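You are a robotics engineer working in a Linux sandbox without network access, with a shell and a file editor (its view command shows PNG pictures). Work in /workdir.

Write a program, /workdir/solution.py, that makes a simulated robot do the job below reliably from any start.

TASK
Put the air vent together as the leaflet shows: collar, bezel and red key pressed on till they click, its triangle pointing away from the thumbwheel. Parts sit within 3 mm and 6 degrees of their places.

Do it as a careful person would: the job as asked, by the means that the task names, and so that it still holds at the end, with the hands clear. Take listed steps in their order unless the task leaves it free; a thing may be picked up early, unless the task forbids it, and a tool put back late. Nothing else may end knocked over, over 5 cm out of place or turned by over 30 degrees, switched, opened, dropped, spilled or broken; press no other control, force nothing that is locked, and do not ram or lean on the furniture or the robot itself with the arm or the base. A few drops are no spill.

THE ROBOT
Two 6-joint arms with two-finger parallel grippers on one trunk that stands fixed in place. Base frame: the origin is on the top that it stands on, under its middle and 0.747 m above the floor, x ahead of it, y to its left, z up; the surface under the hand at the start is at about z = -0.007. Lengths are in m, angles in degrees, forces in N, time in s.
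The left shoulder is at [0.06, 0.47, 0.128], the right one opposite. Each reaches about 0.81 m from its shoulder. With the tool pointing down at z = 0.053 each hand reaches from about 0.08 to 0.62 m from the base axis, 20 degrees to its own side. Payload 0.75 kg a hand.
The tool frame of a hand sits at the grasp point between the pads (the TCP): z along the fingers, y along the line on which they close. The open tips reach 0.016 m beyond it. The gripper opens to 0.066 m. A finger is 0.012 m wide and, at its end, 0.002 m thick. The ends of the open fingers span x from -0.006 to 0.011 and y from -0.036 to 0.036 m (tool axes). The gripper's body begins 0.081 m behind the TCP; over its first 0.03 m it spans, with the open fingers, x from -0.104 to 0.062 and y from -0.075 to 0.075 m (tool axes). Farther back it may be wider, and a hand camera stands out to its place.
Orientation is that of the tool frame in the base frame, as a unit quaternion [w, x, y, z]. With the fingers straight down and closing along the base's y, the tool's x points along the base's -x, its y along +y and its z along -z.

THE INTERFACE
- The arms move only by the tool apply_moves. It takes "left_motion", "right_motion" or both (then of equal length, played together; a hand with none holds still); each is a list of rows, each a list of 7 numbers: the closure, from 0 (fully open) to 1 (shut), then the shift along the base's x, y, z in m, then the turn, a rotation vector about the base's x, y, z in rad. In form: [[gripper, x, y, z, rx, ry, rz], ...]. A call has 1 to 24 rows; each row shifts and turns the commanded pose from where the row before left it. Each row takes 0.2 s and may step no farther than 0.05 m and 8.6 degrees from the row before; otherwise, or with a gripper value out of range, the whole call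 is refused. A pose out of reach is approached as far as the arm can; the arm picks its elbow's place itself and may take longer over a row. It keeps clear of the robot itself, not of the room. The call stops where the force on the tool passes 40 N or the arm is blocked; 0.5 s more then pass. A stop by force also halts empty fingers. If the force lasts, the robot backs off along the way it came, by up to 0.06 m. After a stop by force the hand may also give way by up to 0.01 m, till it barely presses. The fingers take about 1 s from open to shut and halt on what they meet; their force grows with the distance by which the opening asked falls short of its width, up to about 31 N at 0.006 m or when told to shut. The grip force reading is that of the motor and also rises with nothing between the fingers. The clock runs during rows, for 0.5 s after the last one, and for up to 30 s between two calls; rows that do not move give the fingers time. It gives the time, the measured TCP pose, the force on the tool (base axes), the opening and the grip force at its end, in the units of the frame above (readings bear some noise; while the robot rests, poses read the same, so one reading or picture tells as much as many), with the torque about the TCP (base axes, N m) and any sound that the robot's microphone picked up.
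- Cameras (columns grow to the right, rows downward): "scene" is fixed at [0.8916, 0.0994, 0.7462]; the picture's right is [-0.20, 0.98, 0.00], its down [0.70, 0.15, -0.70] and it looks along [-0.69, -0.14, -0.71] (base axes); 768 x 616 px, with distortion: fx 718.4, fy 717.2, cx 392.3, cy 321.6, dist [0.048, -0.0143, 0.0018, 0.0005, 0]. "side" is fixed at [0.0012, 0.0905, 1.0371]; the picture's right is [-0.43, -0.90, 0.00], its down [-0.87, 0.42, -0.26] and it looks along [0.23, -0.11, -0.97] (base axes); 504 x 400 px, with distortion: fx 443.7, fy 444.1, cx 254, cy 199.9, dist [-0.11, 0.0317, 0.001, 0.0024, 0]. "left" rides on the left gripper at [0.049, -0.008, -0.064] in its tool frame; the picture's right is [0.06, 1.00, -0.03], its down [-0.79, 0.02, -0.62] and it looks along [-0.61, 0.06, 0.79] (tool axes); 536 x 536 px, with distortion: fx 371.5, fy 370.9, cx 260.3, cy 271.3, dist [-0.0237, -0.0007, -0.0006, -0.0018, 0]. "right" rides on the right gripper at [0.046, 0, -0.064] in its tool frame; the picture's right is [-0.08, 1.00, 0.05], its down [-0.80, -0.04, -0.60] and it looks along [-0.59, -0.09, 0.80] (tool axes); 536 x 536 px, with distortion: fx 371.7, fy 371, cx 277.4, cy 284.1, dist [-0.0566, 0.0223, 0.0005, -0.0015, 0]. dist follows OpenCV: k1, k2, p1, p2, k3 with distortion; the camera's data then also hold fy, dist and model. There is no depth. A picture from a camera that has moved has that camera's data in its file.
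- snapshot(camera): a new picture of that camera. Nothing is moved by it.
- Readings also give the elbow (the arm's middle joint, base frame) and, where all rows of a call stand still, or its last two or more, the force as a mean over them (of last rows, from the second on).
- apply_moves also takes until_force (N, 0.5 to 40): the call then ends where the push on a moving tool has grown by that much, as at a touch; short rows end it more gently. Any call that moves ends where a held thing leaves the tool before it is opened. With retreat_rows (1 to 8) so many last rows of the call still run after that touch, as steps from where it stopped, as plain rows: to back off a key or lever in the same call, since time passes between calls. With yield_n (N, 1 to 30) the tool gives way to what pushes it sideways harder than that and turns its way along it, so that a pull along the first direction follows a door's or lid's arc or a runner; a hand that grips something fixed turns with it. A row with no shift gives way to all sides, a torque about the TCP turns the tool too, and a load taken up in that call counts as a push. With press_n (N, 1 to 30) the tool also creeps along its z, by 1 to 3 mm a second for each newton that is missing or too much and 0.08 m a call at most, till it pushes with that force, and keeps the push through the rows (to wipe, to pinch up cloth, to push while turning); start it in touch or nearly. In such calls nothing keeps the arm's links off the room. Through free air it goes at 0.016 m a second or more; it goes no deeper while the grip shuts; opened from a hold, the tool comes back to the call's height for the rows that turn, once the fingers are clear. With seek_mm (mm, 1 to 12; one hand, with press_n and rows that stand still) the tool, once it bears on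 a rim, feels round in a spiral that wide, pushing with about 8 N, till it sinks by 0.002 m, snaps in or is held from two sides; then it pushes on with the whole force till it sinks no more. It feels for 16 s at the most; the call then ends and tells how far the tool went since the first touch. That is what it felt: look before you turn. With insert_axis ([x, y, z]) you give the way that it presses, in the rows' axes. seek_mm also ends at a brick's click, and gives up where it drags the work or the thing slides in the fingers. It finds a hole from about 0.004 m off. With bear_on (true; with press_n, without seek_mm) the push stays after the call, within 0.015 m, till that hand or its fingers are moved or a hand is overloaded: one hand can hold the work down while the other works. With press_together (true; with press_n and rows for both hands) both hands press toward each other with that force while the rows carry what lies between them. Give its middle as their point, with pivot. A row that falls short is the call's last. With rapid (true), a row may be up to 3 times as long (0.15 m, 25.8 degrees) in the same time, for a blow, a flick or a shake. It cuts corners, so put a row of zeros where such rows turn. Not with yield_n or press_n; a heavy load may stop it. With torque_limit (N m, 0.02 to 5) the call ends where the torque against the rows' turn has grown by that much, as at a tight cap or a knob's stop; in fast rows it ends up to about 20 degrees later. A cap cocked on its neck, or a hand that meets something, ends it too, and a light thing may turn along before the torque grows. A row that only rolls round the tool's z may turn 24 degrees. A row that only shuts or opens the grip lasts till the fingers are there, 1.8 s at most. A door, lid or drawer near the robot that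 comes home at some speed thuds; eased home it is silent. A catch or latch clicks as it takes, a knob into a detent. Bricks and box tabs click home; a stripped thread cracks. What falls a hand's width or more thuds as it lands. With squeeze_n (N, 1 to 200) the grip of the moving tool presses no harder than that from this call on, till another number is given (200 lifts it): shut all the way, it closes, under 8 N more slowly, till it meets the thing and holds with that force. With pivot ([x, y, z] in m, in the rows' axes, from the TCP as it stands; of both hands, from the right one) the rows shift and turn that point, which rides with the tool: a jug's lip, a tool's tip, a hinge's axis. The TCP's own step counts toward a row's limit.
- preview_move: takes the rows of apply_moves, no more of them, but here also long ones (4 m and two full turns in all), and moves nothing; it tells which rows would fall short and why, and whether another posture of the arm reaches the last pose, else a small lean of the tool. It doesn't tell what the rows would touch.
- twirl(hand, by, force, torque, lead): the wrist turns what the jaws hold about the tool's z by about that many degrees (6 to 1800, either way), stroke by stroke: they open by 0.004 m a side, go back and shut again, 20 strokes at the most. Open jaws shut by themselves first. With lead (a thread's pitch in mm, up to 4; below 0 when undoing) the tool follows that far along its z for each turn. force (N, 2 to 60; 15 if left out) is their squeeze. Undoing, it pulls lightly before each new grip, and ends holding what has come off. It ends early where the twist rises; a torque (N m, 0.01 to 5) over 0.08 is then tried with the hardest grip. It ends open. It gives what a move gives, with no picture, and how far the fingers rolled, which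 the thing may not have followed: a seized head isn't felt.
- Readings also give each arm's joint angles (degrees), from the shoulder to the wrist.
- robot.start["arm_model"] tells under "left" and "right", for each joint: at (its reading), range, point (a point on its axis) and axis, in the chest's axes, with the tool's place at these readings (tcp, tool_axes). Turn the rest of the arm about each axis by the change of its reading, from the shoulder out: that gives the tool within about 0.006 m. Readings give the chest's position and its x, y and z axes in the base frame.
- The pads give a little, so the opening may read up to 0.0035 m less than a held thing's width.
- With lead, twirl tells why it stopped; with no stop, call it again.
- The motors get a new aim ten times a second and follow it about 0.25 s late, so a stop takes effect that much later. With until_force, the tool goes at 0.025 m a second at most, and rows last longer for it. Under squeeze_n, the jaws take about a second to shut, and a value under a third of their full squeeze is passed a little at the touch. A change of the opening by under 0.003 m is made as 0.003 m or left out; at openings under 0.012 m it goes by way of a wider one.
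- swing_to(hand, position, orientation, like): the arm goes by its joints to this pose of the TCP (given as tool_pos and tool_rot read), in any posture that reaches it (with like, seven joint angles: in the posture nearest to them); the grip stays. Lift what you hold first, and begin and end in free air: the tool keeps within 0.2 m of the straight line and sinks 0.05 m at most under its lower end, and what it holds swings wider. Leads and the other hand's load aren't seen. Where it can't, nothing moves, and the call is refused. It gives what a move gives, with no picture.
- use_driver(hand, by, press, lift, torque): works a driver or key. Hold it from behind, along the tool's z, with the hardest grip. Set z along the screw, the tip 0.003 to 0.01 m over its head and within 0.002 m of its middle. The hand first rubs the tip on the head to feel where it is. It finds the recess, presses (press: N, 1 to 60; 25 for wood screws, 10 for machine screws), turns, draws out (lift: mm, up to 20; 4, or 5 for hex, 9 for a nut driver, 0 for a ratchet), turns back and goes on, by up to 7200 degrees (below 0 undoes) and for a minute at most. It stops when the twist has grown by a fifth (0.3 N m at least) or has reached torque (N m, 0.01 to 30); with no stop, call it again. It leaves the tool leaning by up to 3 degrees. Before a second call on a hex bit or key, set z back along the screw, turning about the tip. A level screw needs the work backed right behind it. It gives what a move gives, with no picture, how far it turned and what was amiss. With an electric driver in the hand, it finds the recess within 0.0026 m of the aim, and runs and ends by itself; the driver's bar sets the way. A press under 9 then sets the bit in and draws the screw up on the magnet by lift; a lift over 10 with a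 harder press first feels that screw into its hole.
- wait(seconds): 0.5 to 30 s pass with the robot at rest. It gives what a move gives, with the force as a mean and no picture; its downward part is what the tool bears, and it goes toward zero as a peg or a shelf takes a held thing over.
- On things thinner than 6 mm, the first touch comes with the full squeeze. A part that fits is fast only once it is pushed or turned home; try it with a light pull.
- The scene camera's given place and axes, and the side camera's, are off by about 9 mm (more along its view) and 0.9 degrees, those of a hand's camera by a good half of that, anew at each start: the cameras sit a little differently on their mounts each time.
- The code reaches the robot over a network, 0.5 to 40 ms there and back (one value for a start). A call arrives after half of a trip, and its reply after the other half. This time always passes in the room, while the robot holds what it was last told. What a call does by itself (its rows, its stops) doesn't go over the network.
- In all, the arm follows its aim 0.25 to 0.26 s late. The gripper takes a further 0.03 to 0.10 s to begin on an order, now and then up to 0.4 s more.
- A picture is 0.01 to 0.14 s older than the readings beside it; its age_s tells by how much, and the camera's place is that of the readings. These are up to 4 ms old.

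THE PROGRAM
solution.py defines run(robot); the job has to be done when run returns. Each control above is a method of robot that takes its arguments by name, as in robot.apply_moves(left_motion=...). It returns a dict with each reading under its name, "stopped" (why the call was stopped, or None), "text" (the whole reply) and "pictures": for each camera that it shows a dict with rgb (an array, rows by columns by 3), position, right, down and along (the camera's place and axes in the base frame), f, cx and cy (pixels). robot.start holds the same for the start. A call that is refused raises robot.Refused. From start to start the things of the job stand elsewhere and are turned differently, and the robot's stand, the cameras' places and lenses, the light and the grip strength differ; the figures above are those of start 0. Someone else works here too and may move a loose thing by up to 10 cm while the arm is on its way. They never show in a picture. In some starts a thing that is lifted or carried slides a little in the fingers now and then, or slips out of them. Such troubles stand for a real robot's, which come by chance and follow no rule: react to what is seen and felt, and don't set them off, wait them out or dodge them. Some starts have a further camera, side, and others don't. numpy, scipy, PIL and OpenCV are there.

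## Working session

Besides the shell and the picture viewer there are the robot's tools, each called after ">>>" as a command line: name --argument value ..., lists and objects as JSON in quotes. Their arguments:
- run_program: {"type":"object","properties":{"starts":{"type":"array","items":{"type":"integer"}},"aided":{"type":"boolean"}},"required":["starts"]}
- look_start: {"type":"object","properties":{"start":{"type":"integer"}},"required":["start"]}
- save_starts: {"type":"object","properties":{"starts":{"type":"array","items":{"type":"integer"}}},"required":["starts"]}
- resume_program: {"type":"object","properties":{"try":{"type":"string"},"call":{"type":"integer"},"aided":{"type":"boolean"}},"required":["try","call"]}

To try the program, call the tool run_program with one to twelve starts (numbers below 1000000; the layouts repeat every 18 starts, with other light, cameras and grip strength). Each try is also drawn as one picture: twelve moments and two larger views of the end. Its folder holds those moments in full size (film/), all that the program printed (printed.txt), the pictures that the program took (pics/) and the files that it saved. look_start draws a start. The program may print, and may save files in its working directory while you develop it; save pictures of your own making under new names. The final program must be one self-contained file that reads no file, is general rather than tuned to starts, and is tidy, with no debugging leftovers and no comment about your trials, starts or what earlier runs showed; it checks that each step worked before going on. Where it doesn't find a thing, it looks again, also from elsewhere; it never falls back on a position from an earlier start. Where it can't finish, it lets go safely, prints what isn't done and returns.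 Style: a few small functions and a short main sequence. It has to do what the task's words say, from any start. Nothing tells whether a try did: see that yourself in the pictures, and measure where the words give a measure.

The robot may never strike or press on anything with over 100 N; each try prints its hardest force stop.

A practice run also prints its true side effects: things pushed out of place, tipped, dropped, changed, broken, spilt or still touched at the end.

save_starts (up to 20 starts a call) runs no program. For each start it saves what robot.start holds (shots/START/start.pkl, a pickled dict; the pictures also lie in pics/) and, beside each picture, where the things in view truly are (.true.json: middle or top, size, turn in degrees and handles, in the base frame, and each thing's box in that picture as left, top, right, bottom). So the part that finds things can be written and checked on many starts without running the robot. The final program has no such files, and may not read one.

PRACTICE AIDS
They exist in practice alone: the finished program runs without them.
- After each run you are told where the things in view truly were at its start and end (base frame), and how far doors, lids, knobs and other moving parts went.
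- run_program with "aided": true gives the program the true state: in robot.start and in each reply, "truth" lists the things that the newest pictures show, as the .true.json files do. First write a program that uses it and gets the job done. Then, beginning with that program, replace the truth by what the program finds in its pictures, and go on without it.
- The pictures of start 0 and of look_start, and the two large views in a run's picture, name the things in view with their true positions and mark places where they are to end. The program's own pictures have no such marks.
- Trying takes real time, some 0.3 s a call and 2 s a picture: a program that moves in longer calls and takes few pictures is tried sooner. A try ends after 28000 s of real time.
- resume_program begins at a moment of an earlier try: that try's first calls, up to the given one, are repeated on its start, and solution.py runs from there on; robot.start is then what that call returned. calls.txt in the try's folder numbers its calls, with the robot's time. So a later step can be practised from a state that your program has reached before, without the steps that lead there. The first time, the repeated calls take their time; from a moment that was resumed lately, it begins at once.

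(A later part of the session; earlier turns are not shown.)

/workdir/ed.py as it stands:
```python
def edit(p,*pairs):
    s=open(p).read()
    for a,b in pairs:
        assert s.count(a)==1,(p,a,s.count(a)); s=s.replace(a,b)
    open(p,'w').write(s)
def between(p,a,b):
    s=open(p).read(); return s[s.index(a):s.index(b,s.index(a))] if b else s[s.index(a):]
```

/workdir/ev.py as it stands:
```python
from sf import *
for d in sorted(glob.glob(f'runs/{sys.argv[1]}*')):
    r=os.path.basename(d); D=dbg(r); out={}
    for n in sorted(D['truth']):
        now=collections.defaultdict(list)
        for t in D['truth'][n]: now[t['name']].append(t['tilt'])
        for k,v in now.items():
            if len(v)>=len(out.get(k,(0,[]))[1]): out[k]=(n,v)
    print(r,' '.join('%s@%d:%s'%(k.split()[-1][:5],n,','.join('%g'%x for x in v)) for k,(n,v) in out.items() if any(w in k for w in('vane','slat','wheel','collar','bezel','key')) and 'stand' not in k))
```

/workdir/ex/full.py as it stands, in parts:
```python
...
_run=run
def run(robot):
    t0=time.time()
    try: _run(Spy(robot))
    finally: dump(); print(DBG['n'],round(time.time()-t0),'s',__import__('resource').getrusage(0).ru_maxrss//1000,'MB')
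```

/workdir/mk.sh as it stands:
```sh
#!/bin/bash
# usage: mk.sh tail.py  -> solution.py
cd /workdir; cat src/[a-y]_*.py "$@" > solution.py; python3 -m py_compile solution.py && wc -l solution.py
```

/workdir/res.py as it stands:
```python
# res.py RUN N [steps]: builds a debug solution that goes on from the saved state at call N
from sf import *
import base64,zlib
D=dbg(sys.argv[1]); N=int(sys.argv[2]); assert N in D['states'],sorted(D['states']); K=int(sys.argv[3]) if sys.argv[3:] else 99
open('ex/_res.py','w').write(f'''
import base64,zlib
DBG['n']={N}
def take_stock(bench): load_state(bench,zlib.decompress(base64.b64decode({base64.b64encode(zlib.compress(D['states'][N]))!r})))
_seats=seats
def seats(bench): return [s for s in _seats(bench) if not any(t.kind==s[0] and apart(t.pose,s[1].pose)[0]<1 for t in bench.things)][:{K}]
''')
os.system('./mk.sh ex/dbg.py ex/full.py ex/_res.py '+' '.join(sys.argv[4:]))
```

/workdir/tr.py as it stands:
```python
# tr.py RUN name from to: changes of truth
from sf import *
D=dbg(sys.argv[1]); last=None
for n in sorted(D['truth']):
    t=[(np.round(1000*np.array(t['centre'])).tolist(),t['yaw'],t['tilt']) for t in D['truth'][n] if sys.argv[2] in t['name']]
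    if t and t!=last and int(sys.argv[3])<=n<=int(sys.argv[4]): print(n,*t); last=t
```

>>> resume_program --try "027_start395" --call 746 --aided true

```text
start 395: the program crashed; ended at 968 s after 0 calls; force stops 0; side effects: none; picture: runs/028_start395/film.png
truly, at the start (base frame, m): short vane middle [0.248, 0.211, 0.015], turned 165.0 degrees; short vane middle [0.24, 0.181, 0.015], turned 165.0 degrees; short vane middle [0.233, 0.151, 0.015], turned 165.0 degrees; short vane middle [0.225, 0.12, 0.015], turned 165.0 degrees; short vane middle [0.217, 0.09, 0.015], turned 166.0 degrees; long slat middle [0.283, -0.354, 0.015], turned -100.0 degrees; tabbed slat middle [0.225, -0.344, 0.018], turned -100.0 degrees; long slat middle [0.196, -0.338, 0.015], turned 80.0 degrees; long slat middle [0.254, -0.349, 0.015], turned 80.0 degrees; thumbwheel middle [0.109, -0.342, 0.011], turned -151.0 degrees; vent collar middle [0.41, 0.241, 0.012], turned -49.0 degrees; vent bezel middle [0.379, -0.284, 0.003], turned -95.0 degrees; hazard key middle [0.118, -0.139, 0.0], turned -36.0 degrees; detailing brush middle [0.607, 0.368, 0.005], turned -39.0 degrees; slat stand middle [0.24, -0.346, 0.008], turned -100.0 degrees; vent housing middle [0.276, -0.09, 0.019], turned -90.0 degrees
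truly, at the end (base frame, m): short vane middle [0.276, -0.124, 0.031], turned -1.0 degrees; short vane middle [0.277, -0.099, 0.031], turned 179.0 degrees; short vane middle [0.277, -0.073, 0.031], turned 179.0 degrees; short vane middle [0.277, -0.048, 0.031], turned -1.0 degrees; short vane middle [0.277, -0.023, 0.031], turned -1.0 degrees; long slat middle [0.25, -0.073, 0.061], turned -91.0 degrees; tabbed slat middle [0.267, -0.073, 0.064], turned -91.0 degrees; long slat middle [0.302, -0.075, 0.061], turned 89.0 degrees; long slat middle [0.285, -0.073, 0.061], turned 89.0 degrees; thumbwheel middle [0.109, -0.342, 0.011], turned -151.0 degrees; vent collar middle [0.276, -0.09, 0.05], turned -91.0 degrees; vent bezel middle [0.379, -0.284, 0.003], turned -95.0 degrees; hazard key middle [0.118, -0.139, 0.0], turned -36.0 degrees; vent housing middle [0.276, -0.09, 0.019], turned -91.0 degrees; wheel stand middle [0.4, -0.113, 0.011], turned 84.0 degrees; vane stand middle [0.233, 0.151, 0.008], turned -15.0 degrees
746 0 s 102 MB
Traceback (most recent call last):
  File "solution.py", line 1487, in run
    try: _run(Spy(robot))
         ~~~~^^^^^^^^^^^^
  File "solution.py", line 1396, in run
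    bench, steps = Bench(robot), STEPS
                   ~~~~~^^^^^^^
  File "solution.py", line 651, in __init__
    self.arms = [Arm(robot, side, self.sounds) for side in ("left", "right")]
                 ~~~^^^^^^^^^^^^^^^^^^^^^^^^^^
  File "solution.py", line 522, in __init__
    self.mount = inv(self.take_in(robot.start)) @ View(robot.start["pictures"][side]).pose
                                                       ~~~~~~~~~~~~~~~~~~~~~~~^^^^^^
KeyError: 'left'
```

```bash
cd /workdir && python3 - <<'E'
from ed import edit
edit('res.py',("_seats=seats\n","""_r2=run
def run(robot):
    robot.start['pictures']={{k:dict(v,rgb=np.zeros((20,20,3),np.uint8)) for k,v in { {k:{a:np.array(b).tolist() for a,b in v.items() if a!='rgb'} for k,v in D['start']['pictures'].items()} !r}.items()}}
    robot.start.setdefault('arm_model',{D['start']['arm_model']!r}); _r2(robot)
_seats=seats
"""))
E
python3 res.py 027_start395 746 1
```

```text
1498 solution.py
```

>>> resume_program --try "027_start395" --call 746 --aided true

```text
start 395: the program crashed; ended at 968 s after 0 calls; force stops 0; side effects: none; picture: runs/029_start395/film.png
truly, at the start (base frame, m): short vane middle [0.248, 0.211, 0.015], turned 165.0 degrees; short vane middle [0.24, 0.181, 0.015], turned 165.0 degrees; short vane middle [0.233, 0.151, 0.015], turned 165.0 degrees; short vane middle [0.225, 0.12, 0.015], turned 165.0 degrees; short vane middle [0.217, 0.09, 0.015], turned 166.0 degrees; long slat middle [0.283, -0.354, 0.015], turned -100.0 degrees; tabbed slat middle [0.225, -0.344, 0.018], turned -100.0 degrees; long slat middle [0.196, -0.338, 0.015], turned 80.0 degrees; long slat middle [0.254, -0.349, 0.015], turned 80.0 degrees; thumbwheel middle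 [0.109, -0.342, 0.011], turned -151.0 degrees; vent collar middle [0.41, 0.241, 0.012], turned -49.0 degrees; vent bezel middle [0.379, -0.284, 0.003], turned -95.0 degrees; hazard key middle [0.118, -0.139, 0.0], turned -36.0 degrees; detailing brush middle [0.607, 0.368, 0.005], turned -39.0 degrees; slat stand middle [0.24, -0.346, 0.008], turned -100.0 degrees; vent housing middle [0.276, -0.09, 0.019], turned -90.0 degrees
truly, at the end (base frame, m): short vane middle [0.277, -0.099, 0.031], turned 179.0 degrees; short vane middle [0.277, -0.073, 0.031], turned 179.0 degrees; short vane middle [0.277, -0.048, 0.031], turned -1.0 degrees; short vane middle [0.277, -0.023, 0.031], turned -1.0 degrees; long slat middle [0.25, -0.073, 0.061], turned -91.0 degrees; tabbed slat middle [0.267, -0.073, 0.064], turned -91.0 degrees; long slat middle [0.302, -0.075, 0.061], turned 89.0 degrees; long slat middle [0.285, -0.073, 0.061], turned 89.0 degrees; thumbwheel middle [0.109, -0.342, 0.011], turned -151.0 degrees; vent collar middle [0.276, -0.09, 0.05], turned -91.0 degrees; vent bezel middle [0.379, -0.284, 0.003], turned -95.0 degrees; hazard key middle [0.118, -0.139, 0.0], turned -36.0 degrees; vent housing middle [0.276, -0.09, 0.019], turned -91.0 degrees; wheel stand middle [0.4, -0.113, 0.011], turned 84.0 degrees; vane stand middle [0.233, 0.151, 0.008], turned -15.0 degrees; leaflet middle [0.599, -0.105, 0.127], turned -91.0 degrees
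], [-175.0, 175.0], [-105.0, 126.0], [-175.0, 175.0]], 'point': [[0.06, -0.47, -0.048], [0.06, -0.47, 0.0], [0.06, -0.47, 0.0], [0.084, -0.4616, 0.3048], [0.2647, -0.3979, 0.3621], [0.3551, -0.366, 0.3907], [0.3539, -0.3668, 0.286]], 'axis': [[0.0, 0.0, 1.0], [-0.3323, 0.9432, 0.0], [0.0, 0.0, 0.0], [-0.3323, 0.9432, 0.0], [0.9037, 0.3184, 0.2863], [-0.3314, 0.9435, -0.0031], [-0.0113, -0.0072, -0.9999]], 'slides': [False, False, False, False, False, False, False], 'tcp': [0.3529, -0.3675, 0.191], 'tool_axes': [[-0.9999, 0.0006, 0.0105], [0.0005, 1.0, -0.0072], [-0.0105, -0.0072, -0.9999]]}}); _r2(robot)
                                                                                                                                                                                                                                                                                                                                                                                                                                                                                                                                                                                                                                                                                                                                                                                                                                                                                                                                                                                                                                                                                                                                                                                                                                                                                                                                                                                                                                                                                                                                       ~~~^^^^^^^
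  File "solution.py", line 1487, in run
    try: _run(Spy(robot))
         ~~~~^^^^^^^^^^^^
  File "solution.py", line 1399, in run
    steps, tabbed = seats(bench), bench.loose("tabbed slat")
                                  ~~~~~~~~~~~^^^^^^^^^^^^^^^
  File "solution.py", line 667, in loose
    return next(t for t in self.things if t.kind == kind and t.base is not self.housing)
StopIteration
```

```bash
cd /workdir && python3 - <<'E'
from ed import edit
edit('res.py',("_seats=seats\n","""Bench.loose=lambda s,kind: min((t for t in s.things if t.kind==kind),key=lambda t:t.base is s.housing)
_seats=seats
"""),("; _r2(robot)","\n    _r2(robot)"))
E
python3 res.py 027_start395 746 1
```

```text
1500 solution.py
```

>>> resume_program --try "027_start395" --call 746 --aided true

```text
start 395: the program ran to its end; ended at 1036 s after 67 calls; force stops 0; side effects: none; picture: runs/030_start395/film.png
truly, at the start (base frame, m): short vane middle [0.248, 0.211, 0.015], turned 165.0 degrees; short vane middle [0.24, 0.181, 0.015], turned 165.0 degrees; short vane middle [0.233, 0.151, 0.015], turned 165.0 degrees; short vane middle [0.225, 0.12, 0.015], turned 165.0 degrees; short vane middle [0.217, 0.09, 0.015], turned 166.0 degrees; long slat middle [0.283, -0.354, 0.015], turned -100.0 degrees; tabbed slat middle [0.225, -0.344, 0.018], turned -100.0 degrees; long slat middle [0.196, -0.338, 0.015], turned 80.0 degrees; long slat middle [0.254, -0.349, 0.015], turned 80.0 degrees; thumbwheel middle [0.109, -0.342, 0.011], turned -151.0 degrees; vent collar middle [0.41, 0.241, 0.012], turned -49.0 degrees; vent bezel middle [0.379, -0.284, 0.003], turned -95.0 degrees; hazard key middle [0.118, -0.139, 0.0], turned -36.0 degrees; detailing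 brush middle [0.607, 0.368, 0.005], turned -39.0 degrees; slat stand middle [0.24, -0.346, 0.008], turned -100.0 degrees; vent housing middle [0.276, -0.09, 0.019], turned -90.0 degrees
truly, at the end (base frame, m): short vane middle [0.277, -0.099, 0.031], turned 180.0 degrees; short vane middle [0.277, -0.073, 0.031], turned 180.0 degrees; short vane middle [0.277, -0.048, 0.031], turned 0.0 degrees; short vane middle [0.277, -0.023, 0.031], turned 0.0 degrees; long slat middle [0.25, -0.074, 0.061], turned -90.0 degrees; tabbed slat middle [0.268, -0.073, 0.064], turned -90.0 degrees; long slat middle [0.302, -0.075, 0.061], turned 90.0 degrees; long slat middle [0.285, -0.073, 0.061], turned 90.0 degrees; thumbwheel middle [0.262, -0.161, 0.064], turned 89.0 degrees; vent collar middle [0.276, -0.09, 0.05], turned -90.0 degrees; vent bezel middle [0.379, -0.284, 0.003], turned -95.0 degrees; hazard key middle [0.118, -0.139, 0.0], turned -36.0 degrees; slat stand middle [0.238, -0.345, 0.008], turned -101.0 degrees; vane stand middle [0.233, 0.151, 0.008], turned -15.0 degrees; vent housing middle [0.276, -0.09, 0.019], turned -90.0 degrees; wheel stand middle [0.4, -0.113, 0.011], turned 84.0 degrees
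thumbwheel 746 R:1.8 p0.4 i0.6
813 69 s 159 MB
```

```bash
cd /workdir && rm -rf runs/027_start33[5-9] runs/027_start340 runs/027_start343 runs/028* runs/029*; ./mk.sh ex/dbg.py ex/full.py
```

```text
1488 solution.py
```

>>> run_program --starts '[335,336,337,338,339,340,343]' --aided true

```text
start 335: the program ran to its end; ended at 1189 s after 1372 calls; force stops 0; side effects: none; picture: runs/031_start335/film.png
truly, at the start (base frame, m): short vane middle [0.097, 0.238, 0.017], turned 177.0 degrees; short vane middle [0.095, 0.203, 0.017], turned 177.0 degrees; short vane middle [0.093, 0.169, 0.017], turned 177.0 degrees; short vane middle [0.092, 0.135, 0.017], turned 177.0 degrees; short vane middle [0.09, 0.1, 0.017], turned 177.0 degrees; long slat middle [0.251, -0.233, 0.017], turned 84.0 degrees; tabbed slat middle [0.187, -0.226, 0.02], turned 84.0 degrees; long slat middle [0.155, -0.223, 0.017], turned 84.0 degrees; long slat middle [0.219, -0.23, 0.017], turned 84.0 degrees; thumbwheel middle [0.391, 0.019, 0.012], turned -15.0 degrees; vent collar middle [0.351, 0.382, 0.013], turned -150.0 degrees; vent bezel middle [0.427, -0.25, 0.004], turned -99.0 degrees; hazard key middle [0.386, 0.188, 0.0], turned -146.0 degrees; vent housing middle [0.265, -0.006, 0.021], turned -79.0 degrees; wheel stand middle [0.444, -0.043, 0.009], turned -49.0 degrees; slat stand middle [0.203, -0.228, 0.009], turned -96.0 degrees
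truly, at the end (base frame, m): long slat middle [0.289, 0.017, 0.067], turned -79.0 degrees; tabbed slat middle [0.251, 0.01, 0.07], turned 101.0 degrees; long slat middle [0.27, 0.014, 0.067], turned 101.0 degrees; long slat middle [0.232, 0.006, 0.067], turned 101.0 degrees; thumbwheel middle [0.264, -0.086, 0.07], turned -79.0 degrees; vent collar middle [0.264, -0.006, 0.055], turned -79.0 degrees; vent bezel middle [0.264, -0.006, 0.079], turned -79.0 degrees; hazard key middle [0.302, -0.078, 0.091], turned -79.0 degrees; slat stand middle [0.203, -0.227, 0.009], turned -97.0 degrees; vane stand middle [0.093, 0.176, 0.009], turned -4.0 degrees; detailing brush middle [0.509, 0.513, 0.005], turned -27.0 degrees; vent housing middle [0.264, -0.006, 0.021], turned -79.0 degrees
vane 55 L:1.1 p1.4 i0.8
vane 101 L:0.0 p1.5 i1.0
vane 157 L:0.0 p1.6 i1.0
vane 207 L:0.0 p1.3 i1.0
vane 260 L:0.4 p6.6 p1.2 i0.8
collar 334 L:0.7 p3.0 i0.2 F12 snap
tabbed slat 418 R:0.8 p1.2 i0.8
slat 477 R:0.3 p1.6 i0.6
slat 528 R:0.4 p4.9 p1.7 i0.6
slat 615 R:0.9 p3.6 i0.3
thumbwheel 672 R:1.0 p1.4 i0.4
bezel 726 R:0.9 p1.7 i0.2 F11 snap
the fingers did not close on the key; looking again
key 815 L:3.1 p0.5 R:2.5 p3.2 R:0.1 !1268 R:1.1 p1.7 i0.9 F7 snap
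1372 1603 s 276 MB

start 336: the program ran to its end; ended at 1234 s after 1608 calls; force stops 0; side effects: none; picture: runs/031_start336/film.png
truly, at the start (base frame, m): short vane middle [0.224, 0.294, 0.011], turned -164.0 degrees; short vane middle [0.232, 0.265, 0.011], turned -164.0 degrees; short vane middle [0.24, 0.237, 0.011], turned -164.0 degrees; short vane middle [0.248, 0.208, 0.011], turned -164.0 degrees; short vane middle [0.256, 0.18, 0.011], turned -164.0 degrees; long slat middle [0.247, -0.247, 0.011], turned 123.0 degrees; tabbed slat middle [0.2, -0.277, 0.014], turned 123.0 degrees; long slat middle [0.177, -0.293, 0.011], turned 123.0 degrees; long slat middle [0.224, -0.262, 0.011], turned 123.0 degrees; thumbwheel middle [0.372, 0.082, 0.007], turned 132.0 degrees; vent collar middle [0.396, 0.252, 0.008], turned 113.0 degrees; vent bezel middle [0.415, -0.375, 0.0], turned 170.0 degrees; hazard key middle [0.119, 0.286, -0.003], turned -16.0 degrees; vent housing middle [0.275, -0.028, 0.015], turned -83.0 degrees; wheel stand middle [0.422, -0.12, 0.004], turned -31.0 degrees; leaflet middle [0.57, -0.058, 0.123], turned -76.0 degrees
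truly, at the end (base frame, m): short vane middle [0.274, -0.012, 0.026], turned -173.0 degrees; short vane middle [0.277, -0.036, 0.026], turned -173.0 degrees; long slat middle [0.249, -0.016, 0.054], turned 97.0 degrees; tabbed slat middle [0.265, -0.014, 0.057], turned 97.0 degrees; long slat middle [0.298, -0.01, 0.054], turned -83.0 degrees; long slat middle [0.281, -0.012, 0.054], turned 97.0 degrees; thumbwheel middle [0.27, -0.097, 0.057], turned -83.0 degrees; vent collar middle [0.275, -0.028, 0.044], turned -83.0 degrees; vent bezel middle [0.275, -0.028, 0.065], turned -83.0 degrees; hazard key middle [0.304, -0.093, 0.075], turned -83.0 degrees; slat stand middle [0.212, -0.27, 0.004], turned -57.0 degrees; vane stand middle [0.239, 0.239, 0.004], turned 17.0 degrees; wheel stand middle [0.422, -0.12, 0.004], turned -31.0 degrees; vent housing middle [0.275, -0.028, 0.015], turned -83.0 degrees
vane 55 L:2.3 p0.9 i0.7
vane 103 L:0.6 p5.1 p1.2 i0.6
vane 178 L:0.0 p1.5 i0.7
vane 229 L:0.0 p1.2 i0.6
vane 278 L:0.0 p1.8 i0.6
collar 324 L:1.3 p1.2 i0.3 F9 snap
tabbed slat 399 R:0.0 p1.8 i0.6
slat 459 R:0.5 p1.1 i1.0
slat 511 R:0.4 p0.9 i0.4
slat 564 R:0.9 p0.9 i0.7
the thumbwheel is not where it was; looking again
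thumbwheel 625 L:2.0 p0.8 R:4.3 !846 R:0.0 p0.9 i0.7
bezel 925 R:0.9 p1.8 i0.3 F8 snap
the key is not where it was; looking again
key 1015 L:5.1 p1.4 R:1.8 !1509 R:0.5 p0.9 i0.6 F10 snap
1608 1649 s 268 MB

start 337: the program ran to its end; ended at 1030 s after 959 calls; force stops 0; side effects: none; picture: runs/031_start337/film.png
truly, at the start (base frame, m): short vane middle [0.151, 0.236, 0.015], turned 127.0 degrees; short vane middle [0.124, 0.216, 0.015], turned 127.0 degrees; short vane middle [0.097, 0.195, 0.015], turned 127.0 degrees; short vane middle [0.07, 0.175, 0.015], turned 127.0 degrees; short vane middle [0.043, 0.154, 0.015], turned 127.0 degrees; long slat middle [0.187, -0.254, 0.015], turned 96.0 degrees; tabbed slat middle [0.25, -0.248, 0.018], turned 96.0 degrees; long slat middle [0.155, -0.257, 0.015], turned 96.0 degrees; long slat middle [0.218, -0.251, 0.015], turned 96.0 degrees; thumbwheel middle [0.384, 0.111, 0.01], turned 175.0 degrees; vent collar middle [0.386, 0.261, 0.011], turned -12.0 degrees; vent bezel middle [0.49, -0.348, 0.002], turned 158.0 degrees; hazard key middle [0.326, 0.033, -0.001], turned 179.0 degrees; wheel stand middle [0.368, -0.09, 0.01], turned 96.0 degrees; vent housing middle [0.228, -0.004, 0.019], turned -88.0 degrees; leaflet middle [0.554, -0.029, 0.124], turned -84.0 degrees
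truly, at the end (base frame, m): short vane middle [0.229, -0.041, 0.031], turned -178.0 degrees; short vane middle [0.229, -0.013, 0.031], turned -178.0 degrees; short vane middle [0.228, 0.014, 0.032], turned -178.0 degrees; short vane middle [0.227, 0.042, 0.032], turned -177.0 degrees; short vane middle [0.226, 0.069, 0.032], turned -178.0 degrees; long slat middle [0.256, 0.015, 0.064], turned 92.0 degrees; tabbed slat middle [0.217, 0.014, 0.068], turned 92.0 degrees; long slat middle [0.199, 0.013, 0.064], turned -87.0 degrees; long slat middle [0.237, 0.014, 0.064], turned 92.0 degrees; thumbwheel middle [0.216, -0.082, 0.068], turned -88.0 degrees; vent collar middle [0.228, -0.004, 0.052], turned -88.0 degrees; vent bezel middle [0.228, -0.004, 0.076], turned -88.0 degrees; hazard key middle [0.255, -0.08, 0.088], turned -89.0 degrees; slat stand middle [0.202, -0.253, 0.007], turned -84.0 degrees; vane stand middle [0.097, 0.195, 0.007], turned -53.0 degrees; detailing brush middle [0.515, 0.477, 0.001], turned -23.0 degrees
vane 89 L:0.2 p1.5 i0.8
vane 138 L:0.0 p1.3 i0.9
vane 191 L:0.0 p1.3 i0.7
vane 247 L:0.0 p1.2 i0.7
vane 299 L:0.0 p1.2 i0.4
collar 350 L:0.8 p0.8 i0.3 F11 snap
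tabbed slat 434 R:0.8 p2.5 i0.5
slat 500 R:1.2 p4.8 p3.8 i0.7
slat 589 R:0.1 p4.2 p4.0 i0.6
slat 680 R:0.4 p1.4 i1.0
thumbwheel 734 R:1.8 p1.3 i0.8
bezel 791 R:1.1 p1.8 i0.4 F10 snap
key 876 R:3.6 p2.2 i1.1 F10 snap
959 1369 s 285 MB

start 338: the program ran to its end; ended at 865 s after 805 calls; force stops 0; side effects: none; picture: runs/031_start338/film.png
truly, at the start (base frame, m): short vane middle [0.191, 0.267, 0.02], turned -155.0 degrees; short vane middle [0.204, 0.24, 0.02], turned -155.0 degrees; short vane middle [0.216, 0.213, 0.02], turned -155.0 degrees; short vane middle [0.229, 0.185, 0.02], turned -155.0 degrees; short vane middle [0.242, 0.158, 0.02], turned -155.0 degrees; long slat middle [0.141, -0.263, 0.02], turned 70.0 degrees; tabbed slat middle [0.167, -0.272, 0.023], turned -110.0 degrees; long slat middle [0.114, -0.253, 0.02], turned 70.0 degrees; long slat middle [0.194, -0.282, 0.02], turned -110.0 degrees; thumbwheel middle [0.108, -0.031, 0.016], turned 174.0 degrees; vent collar middle [0.397, 0.205, 0.017], turned -87.0 degrees; vent bezel middle [0.389, -0.29, 0.009], turned -9.0 degrees; hazard key middle [0.393, 0.078, 0.006], turned -1.0 degrees; vent housing middle [0.258, 0.002, 0.024], turned -87.0 degrees; wheel stand middle [0.422, -0.076, 0.013], turned -132.0 degrees; vane stand middle [0.216, 0.213, 0.013], turned 25.0 degrees
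truly, at the end (base frame, m): short vane middle [0.253, 0.067, 0.035], turned -177.0 degrees; short vane middle [0.255, 0.043, 0.035], turned -177.0 degrees; short vane middle [0.257, 0.018, 0.035], turned -177.0 degrees; short vane middle [0.258, -0.006, 0.035], turned -177.0 degrees; short vane middle [0.259, -0.031, 0.035], turned -177.0 degrees; long slat middle [0.231, 0.016, 0.065], turned -87.0 degrees; tabbed slat middle [0.248, 0.017, 0.067], turned 93.0 degrees; long slat middle [0.264, 0.018, 0.065], turned -87.0 degrees; long slat middle [0.281, 0.019, 0.065], turned 93.0 degrees; thumbwheel middle [0.247, -0.067, 0.067], turned 93.0 degrees; vent collar middle [0.257, 0.002, 0.054], turned -87.0 degrees; vent bezel middle [0.257, 0.002, 0.075], turned -87.0 degrees; hazard key middle [0.281, -0.066, 0.087], turned -87.0 degrees; slat stand middle [0.154, -0.267, 0.013], turned -110.0 degrees; vane stand middle [0.216, 0.214, 0.013], turned 25.0 degrees; detailing brush middle [0.53, 0.488, 0.01], turned -33.0 degrees
vane 55 L:0.2 p1.4 i0.7
vane 102 L:0.0 p1.2 i0.8
vane 150 L:0.0 p1.1 i0.7
vane 198 L:0.0 p1.7 i0.5
vane 244 L:0.0 p1.4 i0.5
collar 289 L:0.0 p1.8 i0.6 F8 snap
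tabbed slat 371 R:1.5 p1.2 i0.4
slat 436 R:1.5 p1.5 i0.5
slat 491 R:1.3 p1.6 i0.5
slat 546 R:1.6 p1.0 i1.0
thumbwheel 601 R:1.5 p0.6 i0.5
bezel 654 R:0.9 p3.3 i0.5 F16 snap
key 737 R:4.4 p1.1 snap
805 1217 s 279 MB

start 339: the program ran to its end; ended at 1004 s after 955 calls; force stops 0; side effects: none; picture: runs/031_start339/film.png
truly, at the start (base frame, m): short vane middle [0.047, 0.269, 0.017], turned -168.0 degrees; short vane middle [0.054, 0.237, 0.017], turned -168.0 degrees; short vane middle [0.061, 0.204, 0.017], turned -168.0 degrees; short vane middle [0.068, 0.172, 0.017], turned -168.0 degrees; short vane middle [0.075, 0.139, 0.017], turned -168.0 degrees; long slat middle [0.201, -0.32, 0.017], turned 102.0 degrees; tabbed slat middle [0.231, -0.314, 0.02], turned 102.0 degrees; long slat middle [0.17, -0.327, 0.017], turned 102.0 degrees; long slat middle [0.262, -0.307, 0.017], turned 102.0 degrees; thumbwheel middle [0.378, 0.022, 0.012], turned 114.0 degrees; vent collar middle [0.325, 0.272, 0.013], turned -19.0 degrees; vent bezel middle [0.41, -0.255, 0.004], turned -79.0 degrees; hazard key middle [0.142, -0.212, 0.001], turned -78.0 degrees; vent housing middle [0.211, -0.066, 0.021], turned -79.0 degrees; wheel stand middle [0.345, -0.056, 0.009], turned -75.0 degrees; leaflet middle [0.539, -0.022, 0.127], turned -79.0 degrees
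truly, at the end (base frame, m): short vane middle [0.198, 0.005, 0.033], turned 11.0 degrees; short vane middle [0.203, -0.022, 0.033], turned -169.0 degrees; short vane middle [0.208, -0.048, 0.033], turned -169.0 degrees; short vane middle [0.213, -0.075, 0.033], turned -169.0 degrees; short vane middle [0.218, -0.102, 0.033], turned 11.0 degrees; long slat middle [0.181, -0.054, 0.066], turned 101.0 degrees; tabbed slat middle [0.199, -0.051, 0.069], turned -79.0 degrees; long slat middle [0.217, -0.047, 0.066], turned -79.0 degrees; long slat middle [0.235, -0.044, 0.066], turned -79.0 degrees; thumbwheel middle [0.211, -0.144, 0.069], turned 101.0 degrees; vent collar middle [0.211, -0.066, 0.054], turned -79.0 degrees; vent bezel middle [0.211, -0.066, 0.077], turned -79.0 degrees; hazard key middle [0.248, -0.136, 0.089], turned -80.0 degrees; slat stand middle [0.215, -0.316, 0.009], turned -78.0 degrees; vent housing middle [0.211, -0.066, 0.021], turned -79.0 degrees; detailing brush middle [0.512, 0.437, 0.005], turned -96.0 degrees
vane 52 R:1.8 p0.7 i0.6
vane 109 L:1.7 p1.2 i0.7
vane 157 L:0.1 p1.3 i0.8
vane 203 L:0.0 p1.5 i0.7
vane 247 L:1.2 p1.7 i0.8
collar 298 L:1.1 p3.5 i0.8 F11 snap
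tabbed slat 378 R:0.0 p1.8 i0.7
slat 435 R:0.4 p5.8 p2.8 i2.3
slat 520 R:0.9 p1.2 i0.7
slat 576 R:0.3 p1.1 i0.4
the thumbwheel does not sit right; looking again
thumbwheel 632 R:1.1 p4.9 p5.3 p1.2 i5.4 R:0.0 p1.5 i0.6
bezel 800 R:0.9 p3.0 i0.7 F11 snap
key 876 R:1.9 p1.3 i0.4 F18 snap
955 1383 s 270 MB

start 340: the program ran to its end; ended at 957 s after 854 calls; force stops 0; side effects: none; picture: runs/031_start340/film.png
truly, at the start (base frame, m): short vane middle [0.212, 0.245, 0.012], turned 178.0 degrees; short vane middle [0.211, 0.213, 0.012], turned 178.0 degrees; short vane middle [0.21, 0.182, 0.012], turned 178.0 degrees; short vane middle [0.209, 0.15, 0.012], turned 178.0 degrees; short vane middle [0.208, 0.118, 0.012], turned 178.0 degrees; long slat middle [0.123, -0.234, 0.012], turned -72.0 degrees; tabbed slat middle [0.152, -0.224, 0.015], turned -72.0 degrees; long slat middle [0.18, -0.215, 0.012], turned -72.0 degrees; long slat middle [0.208, -0.206, 0.012], turned -72.0 degrees; thumbwheel middle [0.489, -0.01, 0.008], turned -25.0 degrees; vent collar middle [0.382, 0.165, 0.009], turned -38.0 degrees; vent bezel middle [0.431, -0.26, 0.0], turned 103.0 degrees; hazard key middle [0.297, -0.212, -0.003], turned -82.0 degrees; vent housing middle [0.311, -0.038, 0.017], turned -85.0 degrees; wheel stand middle [0.443, -0.115, 0.005], turned -72.0 degrees; vane stand middle [0.21, 0.182, 0.005], turned -2.0 degrees
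truly, at the end (base frame, m): short vane middle [0.303, 0.03, 0.028], turned -175.0 degrees; short vane middle [0.306, 0.004, 0.028], turned -175.0 degrees; short vane middle [0.309, -0.021, 0.028], turned -175.0 degrees; short vane middle [0.311, -0.047, 0.028], turned -175.0 degrees; short vane middle [0.313, -0.072, 0.028], turned 5.0 degrees; long slat middle [0.335, -0.019, 0.059], turned 95.0 degrees; tabbed slat middle [0.3, -0.023, 0.062], turned -85.0 degrees; long slat middle [0.317, -0.021, 0.059], turned 95.0 degrees; long slat middle [0.282, -0.024, 0.059], turned 95.0 degrees; thumbwheel middle [0.303, -0.111, 0.062], turned 95.0 degrees; vent collar middle [0.31, -0.038, 0.048], turned -85.0 degrees; vent bezel middle [0.31, -0.038, 0.07], turned -85.0 degrees; hazard key middle [0.339, -0.108, 0.081], turned -85.0 degrees; slat stand middle [0.162, -0.221, 0.005], turned -71.0 degrees; vane stand middle [0.21, 0.183, 0.005], turned -2.0 degrees; vent housing middle [0.31, -0.038, 0.017], turned -85.0 degrees
vane 55 R:1.5 p0.8 i0.6
vane 108 L:2.3 p1.0 i0.4
vane 158 L:0.6 p0.6 i0.6
vane 209 L:0.0 p1.4 i0.6
vane 259 L:0.0 p1.2 i0.6
collar 312 L:1.3 p2.9 i0.4 F8 snap
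tabbed slat 383 R:0.6 p0.9 i0.9
slat 437 R:0.4 p0.9 i0.9
slat 493 R:0.4 p1.7 i0.6
slat 547 R:0.5 p1.4 i1.0
the thumbwheel is not where it was; looking again
thumbwheel 604 R:1.5 !608 R:1.9 p1.6 i0.9
bezel 688 R:0.9 p2.1 i0.5 F12 snap
key 780 R:1.3 p0.8 i0.7 F12 snap
854 1308 s 265 MB

start 343: the program ran to its end; ended at 979 s after 893 calls; force stops 0; side effects: none; picture: runs/031_start343/film.png
truly, at the start (base frame, m): short vane middle [0.035, 0.251, 0.013], turned 170.0 degrees; short vane middle [0.029, 0.219, 0.013], turned 170.0 degrees; short vane middle [0.024, 0.187, 0.013], turned 170.0 degrees; short vane middle [0.018, 0.155, 0.013], turned 170.0 degrees; short vane middle [0.013, 0.123, 0.013], turned 170.0 degrees; long slat middle [0.27, -0.266, 0.013], turned 129.0 degrees; tabbed slat middle [0.222, -0.304, 0.016], turned 129.0 degrees; long slat middle [0.198, -0.323, 0.013], turned 129.0 degrees; long slat middle [0.246, -0.285, 0.013], turned 129.0 degrees; thumbwheel middle [0.06, -0.072, 0.008], turned -3.0 degrees; vent collar middle [0.194, 0.245, 0.009], turned -73.0 degrees; vent bezel middle [0.449, -0.265, 0.0], turned -178.0 degrees; hazard key middle [0.275, 0.025, -0.003], turned -82.0 degrees; leaflet middle [0.478, 0.089, 0.123], turned -76.0 degrees; wheel stand middle [0.313, -0.073, 0.005], turned -96.0 degrees; vent housing middle [0.156, -0.005, 0.017], turned -76.0 degrees
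truly, at the end (base frame, m): short vane middle [0.14, 0.064, 0.029], turned -166.0 degrees; short vane middle [0.146, 0.038, 0.029], turned -167.0 degrees; short vane middle [0.152, 0.013, 0.029], turned -167.0 degrees; short vane middle [0.158, -0.013, 0.029], turned -167.0 degrees; short vane middle [0.164, -0.039, 0.029], turned 13.0 degrees; long slat middle [0.161, 0.014, 0.061], turned 103.0 degrees; tabbed slat middle [0.143, 0.011, 0.064], turned 103.0 degrees; long slat middle [0.178, 0.019, 0.061], turned -77.0 degrees; long slat middle [0.125, 0.006, 0.061], turned 103.0 degrees; thumbwheel middle [0.159, -0.079, 0.064], turned -77.0 degrees; vent collar middle [0.156, -0.005, 0.049], turned -77.0 degrees; vent bezel middle [0.156, -0.005, 0.072], turned -77.0 degrees; hazard key middle [0.195, -0.072, 0.083], turned -77.0 degrees; slat stand middle [0.233, -0.295, 0.005], turned -51.0 degrees; detailing brush middle [0.425, 0.447, 0.001], turned -81.0 degrees; wheel stand middle [0.313, -0.073, 0.005], turned -96.0 degrees
vane 51 L:1.2 p1.1 i0.7
vane 103 L:0.0 p1.3 i0.7
vane 148 L:0.0 p3.6 i0.7
vane 197 L:0.0 p1.2 i0.6
vane 242 L:0.5 p1.4 i0.6
the collar is not where it was; looking again
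collar 286 L:0.0 !291 L:2.4 p2.2 i0.5 F13 snap
tabbed slat 396 R:1.2 p1.6 i1.1
slat 457 R:0.5 p4.5 p0.9 i0.6
slat 542 R:0.3 p1.5 i0.8
slat 598 R:1.3 p1.8 i0.7
thumbwheel 659 R:2.5 p5.2 p0.5 i0.9
bezel 733 R:1.4 p1.8 i0.3 F11 snap
key 816 R:2.0 p0.9 i0.5 F14 snap
893 1344 s 258 MB
```

```bash
cd /workdir && grep -l -E "left the tool|not in the hand" runs/0[123]*/printed.txt; python3 ev.py 031 | cut -c1-200; python3 tr.py 031_start335 key 815 1300; echo; python3 tr.py 031_start336 thumb 625 925; echo; python3 tr.py 031_start336 key 1015 1560; python3 hl.py 031_start335 1255 1268 key;  python3 hl.py 031_start336 838 847 thumb; python3 hl.py 031_start336 1500 1510 key
```

```text
runs/020_start321/printed.txt
runs/020_start322/printed.txt
runs/020_start323/printed.txt
runs/020_start324/printed.txt
runs/020_start325/printed.txt
runs/020_start326/printed.txt
runs/022_start327/printed.txt
031_start335 vane@906:0,0,0,0,0 slat@1372:0,0,0 slat@1372:0 thumb@1372:0 colla@1372:0 bezel@1372:0 key@1372:0
031_start336 vane@1595:0,0,0,0,0 slat@1608:0,0,0 slat@1608:0 thumb@1608:0 colla@1608:0 bezel@1608:0 key@1608:0
031_start337 vane@959:0,0,0,0,0 slat@959:0,0,0 slat@959:0 thumb@959:0 colla@959:0 bezel@959:0 key@959:0
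031_start338 vane@805:0,0,0,0,0 slat@805:0,0,0 slat@805:0 thumb@805:0 colla@805:0 bezel@805:0 key@805:0
031_start339 vane@955:0,0,0,0,0 slat@955:0,0,0 slat@955:0 thumb@955:45 colla@955:0 bezel@955:0 key@955:0
031_start340 vane@854:0,0,0,0,0 slat@854:0,0,0 slat@854:0 thumb@854:0 colla@854:0 bezel@854:0 key@854:0
031_start343 vane@893:0,0,0,0,0 slat@893:0,0,0 slat@893:0 thumb@893:0 colla@893:0 bezel@893:0 key@893:0
815 ([386.0, 188.0, 0.0], -146.0, 0)
918 ([385.0, 189.0, 4.0], -146.0, 0)
919 ([385.0, 189.0, 8.0], -146.0, 0)
920 ([386.0, 188.0, 14.0], -146.0, 0)
921 ([387.0, 190.0, 19.0], -146.0, 0)
922 ([190.0, -51.0, 133.0], 118.0, 1)
923 ([100.0, -90.0, 30.0], 90.0, 1)
927 ([101.0, -89.0, 24.0], 90.0, 1)
928 ([101.0, -89.0, 24.0], 90.0, 2)
929 ([101.0, -87.0, 20.0], 90.0, 3)
930 ([101.0, -87.0, 16.0], 90.0, 3)
931 ([101.0, -86.0, 8.0], 90.0, 3)
932 ([100.0, -87.0, 9.0], 90.0, 3)
933 ([101.0, -88.0, 9.0], 90.0, 3)
934 ([101.0, -89.0, 8.0], 90.0, 3)
935 ([101.0, -89.0, 5.0], 90.0, 3)
936 ([101.0, -88.0, 2.0], 90.0, 3)
941 ([101.0, -89.0, 0.0], 91.0, 0)
944 ([101.0, -88.0, 0.0], 90.0, 0)
1230 ([101.0, -87.0, 0.0], 89.0, 0)
1231 ([101.0, -87.0, 4.0], 89.0, 0)
1232 ([101.0, -86.0, 10.0], 89.0, 0)
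1233 ([101.0, -88.0, 16.0], 89.0, 0)
1234 ([101.0, -87.0, 21.0], 89.0, 0)
1235 ([382.0, -62.0, 180.0], 8.0, 0)
1236 ([424.0, -58.0, 31.0], 0.0, 0)
1240 ([423.0, -60.0, 24.0], 0.0, 0)
1241 ([423.0, -58.0, 21.0], 0.0, 0)
1242 ([424.0, -58.0, 17.0], 0.0, 1)
1243 ([426.0, -57.0, 16.0], 0.0, 1)
1244 ([425.0, -57.0, 13.0], 0.0, 1)
1245 ([425.0, -59.0, 11.0], 0.0, 1)
1246 ([424.0, -59.0, 7.0], 0.0, 1)
1247 ([425.0, -58.0, 5.0], 0.0, 1)
1250 ([424.0, -59.0, 5.0], 0.0, 1)
1254 ([424.0, -60.0, 3.0], -3.0, 8)
1267 ([423.0, -59.0, 3.0], -2.0, 13)
1268 ([425.0, -65.0, 0.0], -7.0, 0)
1275 ([424.0, -69.0, 0.0], -6.0, 0)
1276 ([423.0, -69.0, 0.0], -6.0, 0)

625 ([372.0, 82.0, 7.0], 132.0, 0)
800 ([373.0, 81.0, 7.0], 132.0, 3)
801 ([371.0, 81.0, 7.0], 132.0, 7)
802 ([370.0, 80.0, 6.0], 132.0, 11)
805 ([369.0, 80.0, 11.0], 132.0, 11)
806 ([370.0, 79.0, 15.0], 132.0, 11)
807 ([371.0, 78.0, 21.0], 132.0, 11)
808 ([369.0, 80.0, 25.0], 132.0, 11)
809 ([184.0, -38.0, 144.0], -120.0, 11)
810 ([124.0, -60.0, 36.0], -89.0, 11)
812 ([124.0, -60.0, 35.0], -89.0, 11)
814 ([123.0, -61.0, 32.0], -89.0, 13)
815 ([123.0, -60.0, 28.0], -89.0, 14)
816 ([123.0, -59.0, 23.0], -90.0, 16)
817 ([123.0, -59.0, 20.0], -89.0, 16)
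818 ([123.0, -58.0, 15.0], -89.0, 16)
819 ([123.0, -58.0, 11.0], -89.0, 16)
820 ([123.0, -59.0, 8.0], -89.0, 16)
821 ([122.0, -59.0, 8.0], -89.0, 16)
825 ([121.0, -59.0, 6.0], -89.0, 11)
889 ([121.0, -59.0, 11.0], -89.0, 11)
890 ([121.0, -58.0, 16.0], -89.0, 11)
891 ([121.0, -57.0, 23.0], -89.0, 11)
892 ([121.0, -59.0, 26.0], -89.0, 11)
893 ([271.0, -97.0, 92.0], -83.0, 11)
896 ([271.0, -97.0, 92.0], -82.0, 11)
898 ([270.0, -96.0, 89.0], -82.0, 12)
899 ([271.0, -97.0, 83.0], -82.0, 11)
900 ([271.0, -98.0, 80.0], -82.0, 12)
901 ([271.0, -98.0, 76.0], -82.0, 13)
902 ([272.0, -99.0, 73.0], -82.0, 16)
903 ([272.0, -97.0, 70.0], -82.0, 20)
904 ([271.0, -97.0, 70.0], -83.0, 20)
905 ([270.0, -98.0, 66.0], -82.0, 20)
906 ([272.0, -96.0, 63.0], -82.0, 20)
907 ([272.0, -99.0, 63.0], -82.0, 20)
908 ([272.0, -98.0, 62.0], -82.0, 16)
909 ([272.0, -98.0, 59.0], -82.0, 13)
910 ([272.0, -98.0, 58.0], -82.0, 11)
915 ([272.0, -98.0, 57.0], -82.0, 0)

1015 ([119.0, 286.0, -3.0], -16.0, 0)
1466 ([119.0, 285.0, -3.0], -15.0, 0)
1467 ([119.0, 283.0, 4.0], -16.0, 1)
1468 ([118.0, 284.0, 8.0], -15.0, 1)
1469 ([118.0, 284.0, 12.0], -16.0, 1)
1470 ([119.0, 283.0, 17.0], -16.0, 1)
1471 ([131.0, -100.0, 159.0], 85.0, 1)
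1472 ([124.0, -117.0, 24.0], 91.0, 0)
1476 ([124.0, -117.0, 11.0], 91.0, 1)
1477 ([124.0, -117.0, 9.0], 90.0, 3)
1478 ([124.0, -117.0, 11.0], 90.0, 3)
1479 ([124.0, -116.0, 12.0], 90.0, 3)
1480 ([123.0, -117.0, 10.0], 90.0, 3)
1481 ([123.0, -118.0, 7.0], 90.0, 3)
1482 ([123.0, -117.0, 7.0], 91.0, 3)
1483 ([124.0, -118.0, 7.0], 91.0, 3)
1484 ([123.0, -117.0, 7.0], 91.0, 3)
1485 ([123.0, -116.0, 6.0], 91.0, 3)
1486 ([123.0, -117.0, 4.0], 91.0, 3)
1487 ([123.0, -116.0, -1.0], 91.0, 3)
1488 ([123.0, -115.0, -2.0], 91.0, 3)
1489 ([123.0, -116.0, -1.0], 91.0, 3)
1492 ([123.0, -116.0, -3.0], 91.0, 0)
1508 ([116.0, -165.0, -3.0], 89.0, 0)
1509 ([115.0, -175.0, -3.0], 89.0, 0)
1510 ([109.0, -213.0, -3.0], 88.0, 0)
1548 ([110.0, -212.0, -3.0], 87.0, 0)
1549 ([111.0, -211.0, 4.0], 87.0, 1)
1550 ([111.0, -212.0, 8.0], 87.0, 1)
1551 ([110.0, -212.0, 12.0], 87.0, 1)
1552 ([110.0, -211.0, 17.0], 87.0, 0)
1553 ([182.0, -145.0, 161.0], 8.0, 7)
1554 ([308.0, -99.0, 99.0], -82.0, 17)
1555 ([308.0, -99.0, 98.0], -82.0, 17)
1559 ([309.0, -100.0, 92.0], -82.0, 16)
1560 ([308.0, -96.0, 90.0], -82.0, 16)
1255 r  82.5 146.5   3.1 |   0.6   0.2   0.2  -0.3  -0.4   0.1 | F 3 -5 -6 w32.7  
1256 r  82.8 145.4   3.6 |   0.9  -0.8  -4.3  -0.5  -0.3   0.1 | F -14 17 -4 w32.7  
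1257 r  84.0 144.2  10.1 |   2.1  -2.1  -2.9  -0.7  -0.6   0.1 | F -0 1 -8 w32.7  
1258 r  83.3 145.0  16.5 |   1.4  -1.2  -1.5  -0.6  -0.5   0.1 | F 0 1 -7 w32.7  
1259 r  81.9 146.1  94.0 | rows 22 | F -17 23 3 w65.7  
1260 true ([81.0, 146.0, 0.0], 76, 8)
1260 fit key  84.8 146.1  -8.0  -0.0  -0.0  74.9 0.88 moved   3.4  -0.9   0.5  -0.0  -0.0  -3.8 #211 
1261 r  86.3 145.2  29.8 | rows 10 | F -0 -0 4 w33.8  
1262 fit key  84.7 146.3  -7.6   0.1  -0.0  74.6 0.86 moved  -0.0   0.2   0.5   0.1   0.0  -0.3 #212 
1263 r  87.4 143.6  25.0 |   1.6  -1.9   0.2  -0.3  -0.3   0.1 | F -4 4 4 w33.8  
1264 r  85.2 145.2  21.3 |  -0.1  -0.7   1.6  -0.2   0.1  -0.0 | F 3 -4 3 w33.8  
1265 r  85.0 145.8  13.4 |   0.2  -0.5  -1.3  -0.3   0.1  -0.0 | F 1 -2 4 w33.8  
1266 r  84.3 147.0  11.2 |  -0.6   1.0   3.3   0.2   0.2   0.1 | F -3 4 8 w33.6  
1267 r  78.4 145.7  10.1 |  -6.4  -0.4   7.8   0.6   1.0   0.6 | F -7 9 12 w33.9  
1268 r  78.1 143.0   5.3 | rows 2 | F -4 4 8 w0.0  
838 true ([10.0, -158.0, 8.0], -6, 11)
842 l -294.3  48.7 263.0 | rows 24 | F 9 7 4 w17.9  
843 l -406.3  23.5 269.2 | rows 7 | F 5 7 4 w17.9  
844 r  93.0 -96.7 193.2 | rows 24 | F 8 -7 -3 w65.8  
845 r  11.8 -152.2 117.0 | rows 11 | F -2 1 4 w65.8  
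846 fit thumbwheel  11.2 -153.7   8.3   0.0   0.0 172.0 0.00 moved   0.0   0.0   0.0   0.0   0.0   0.0 #166 
847 l -406.2  22.5 269.0 | rows 1 | F 1 3 -0 w17.9  
1500 true ([67.0, -163.0, -1.0], -6, 0)
1504 l -315.6  56.6 260.8 | rows 24 | F 8 8 5 w26.4  
1505 l -405.3  25.3 271.3 | rows 4 | F 6 7 5 w26.4  
1506 r  72.7 -161.4  93.9 | rows 19 | F -1 1 4 w65.6  
1507 fit key  66.4 -161.9  -8.0  -0.1   0.0 172.3 0.93 moved  -4.3  -0.8  -0.6  -0.0  -0.1   0.3 #207 
1508 r  68.9 -161.2  30.2 | rows 11 | F -2 1 6 w30.6  
1509 true ([124.0, -178.0, -1.0], -8, 0)
1509 fit key  66.5 -162.0  -8.0  -0.1   0.0 172.3 0.01 moved   0.1  -0.0  -0.1  -0.0   0.0  -0.0 #208 
1510 l -405.4  25.2 271.3 | rows 1 | F -2 -4 -6 w26.4  
```

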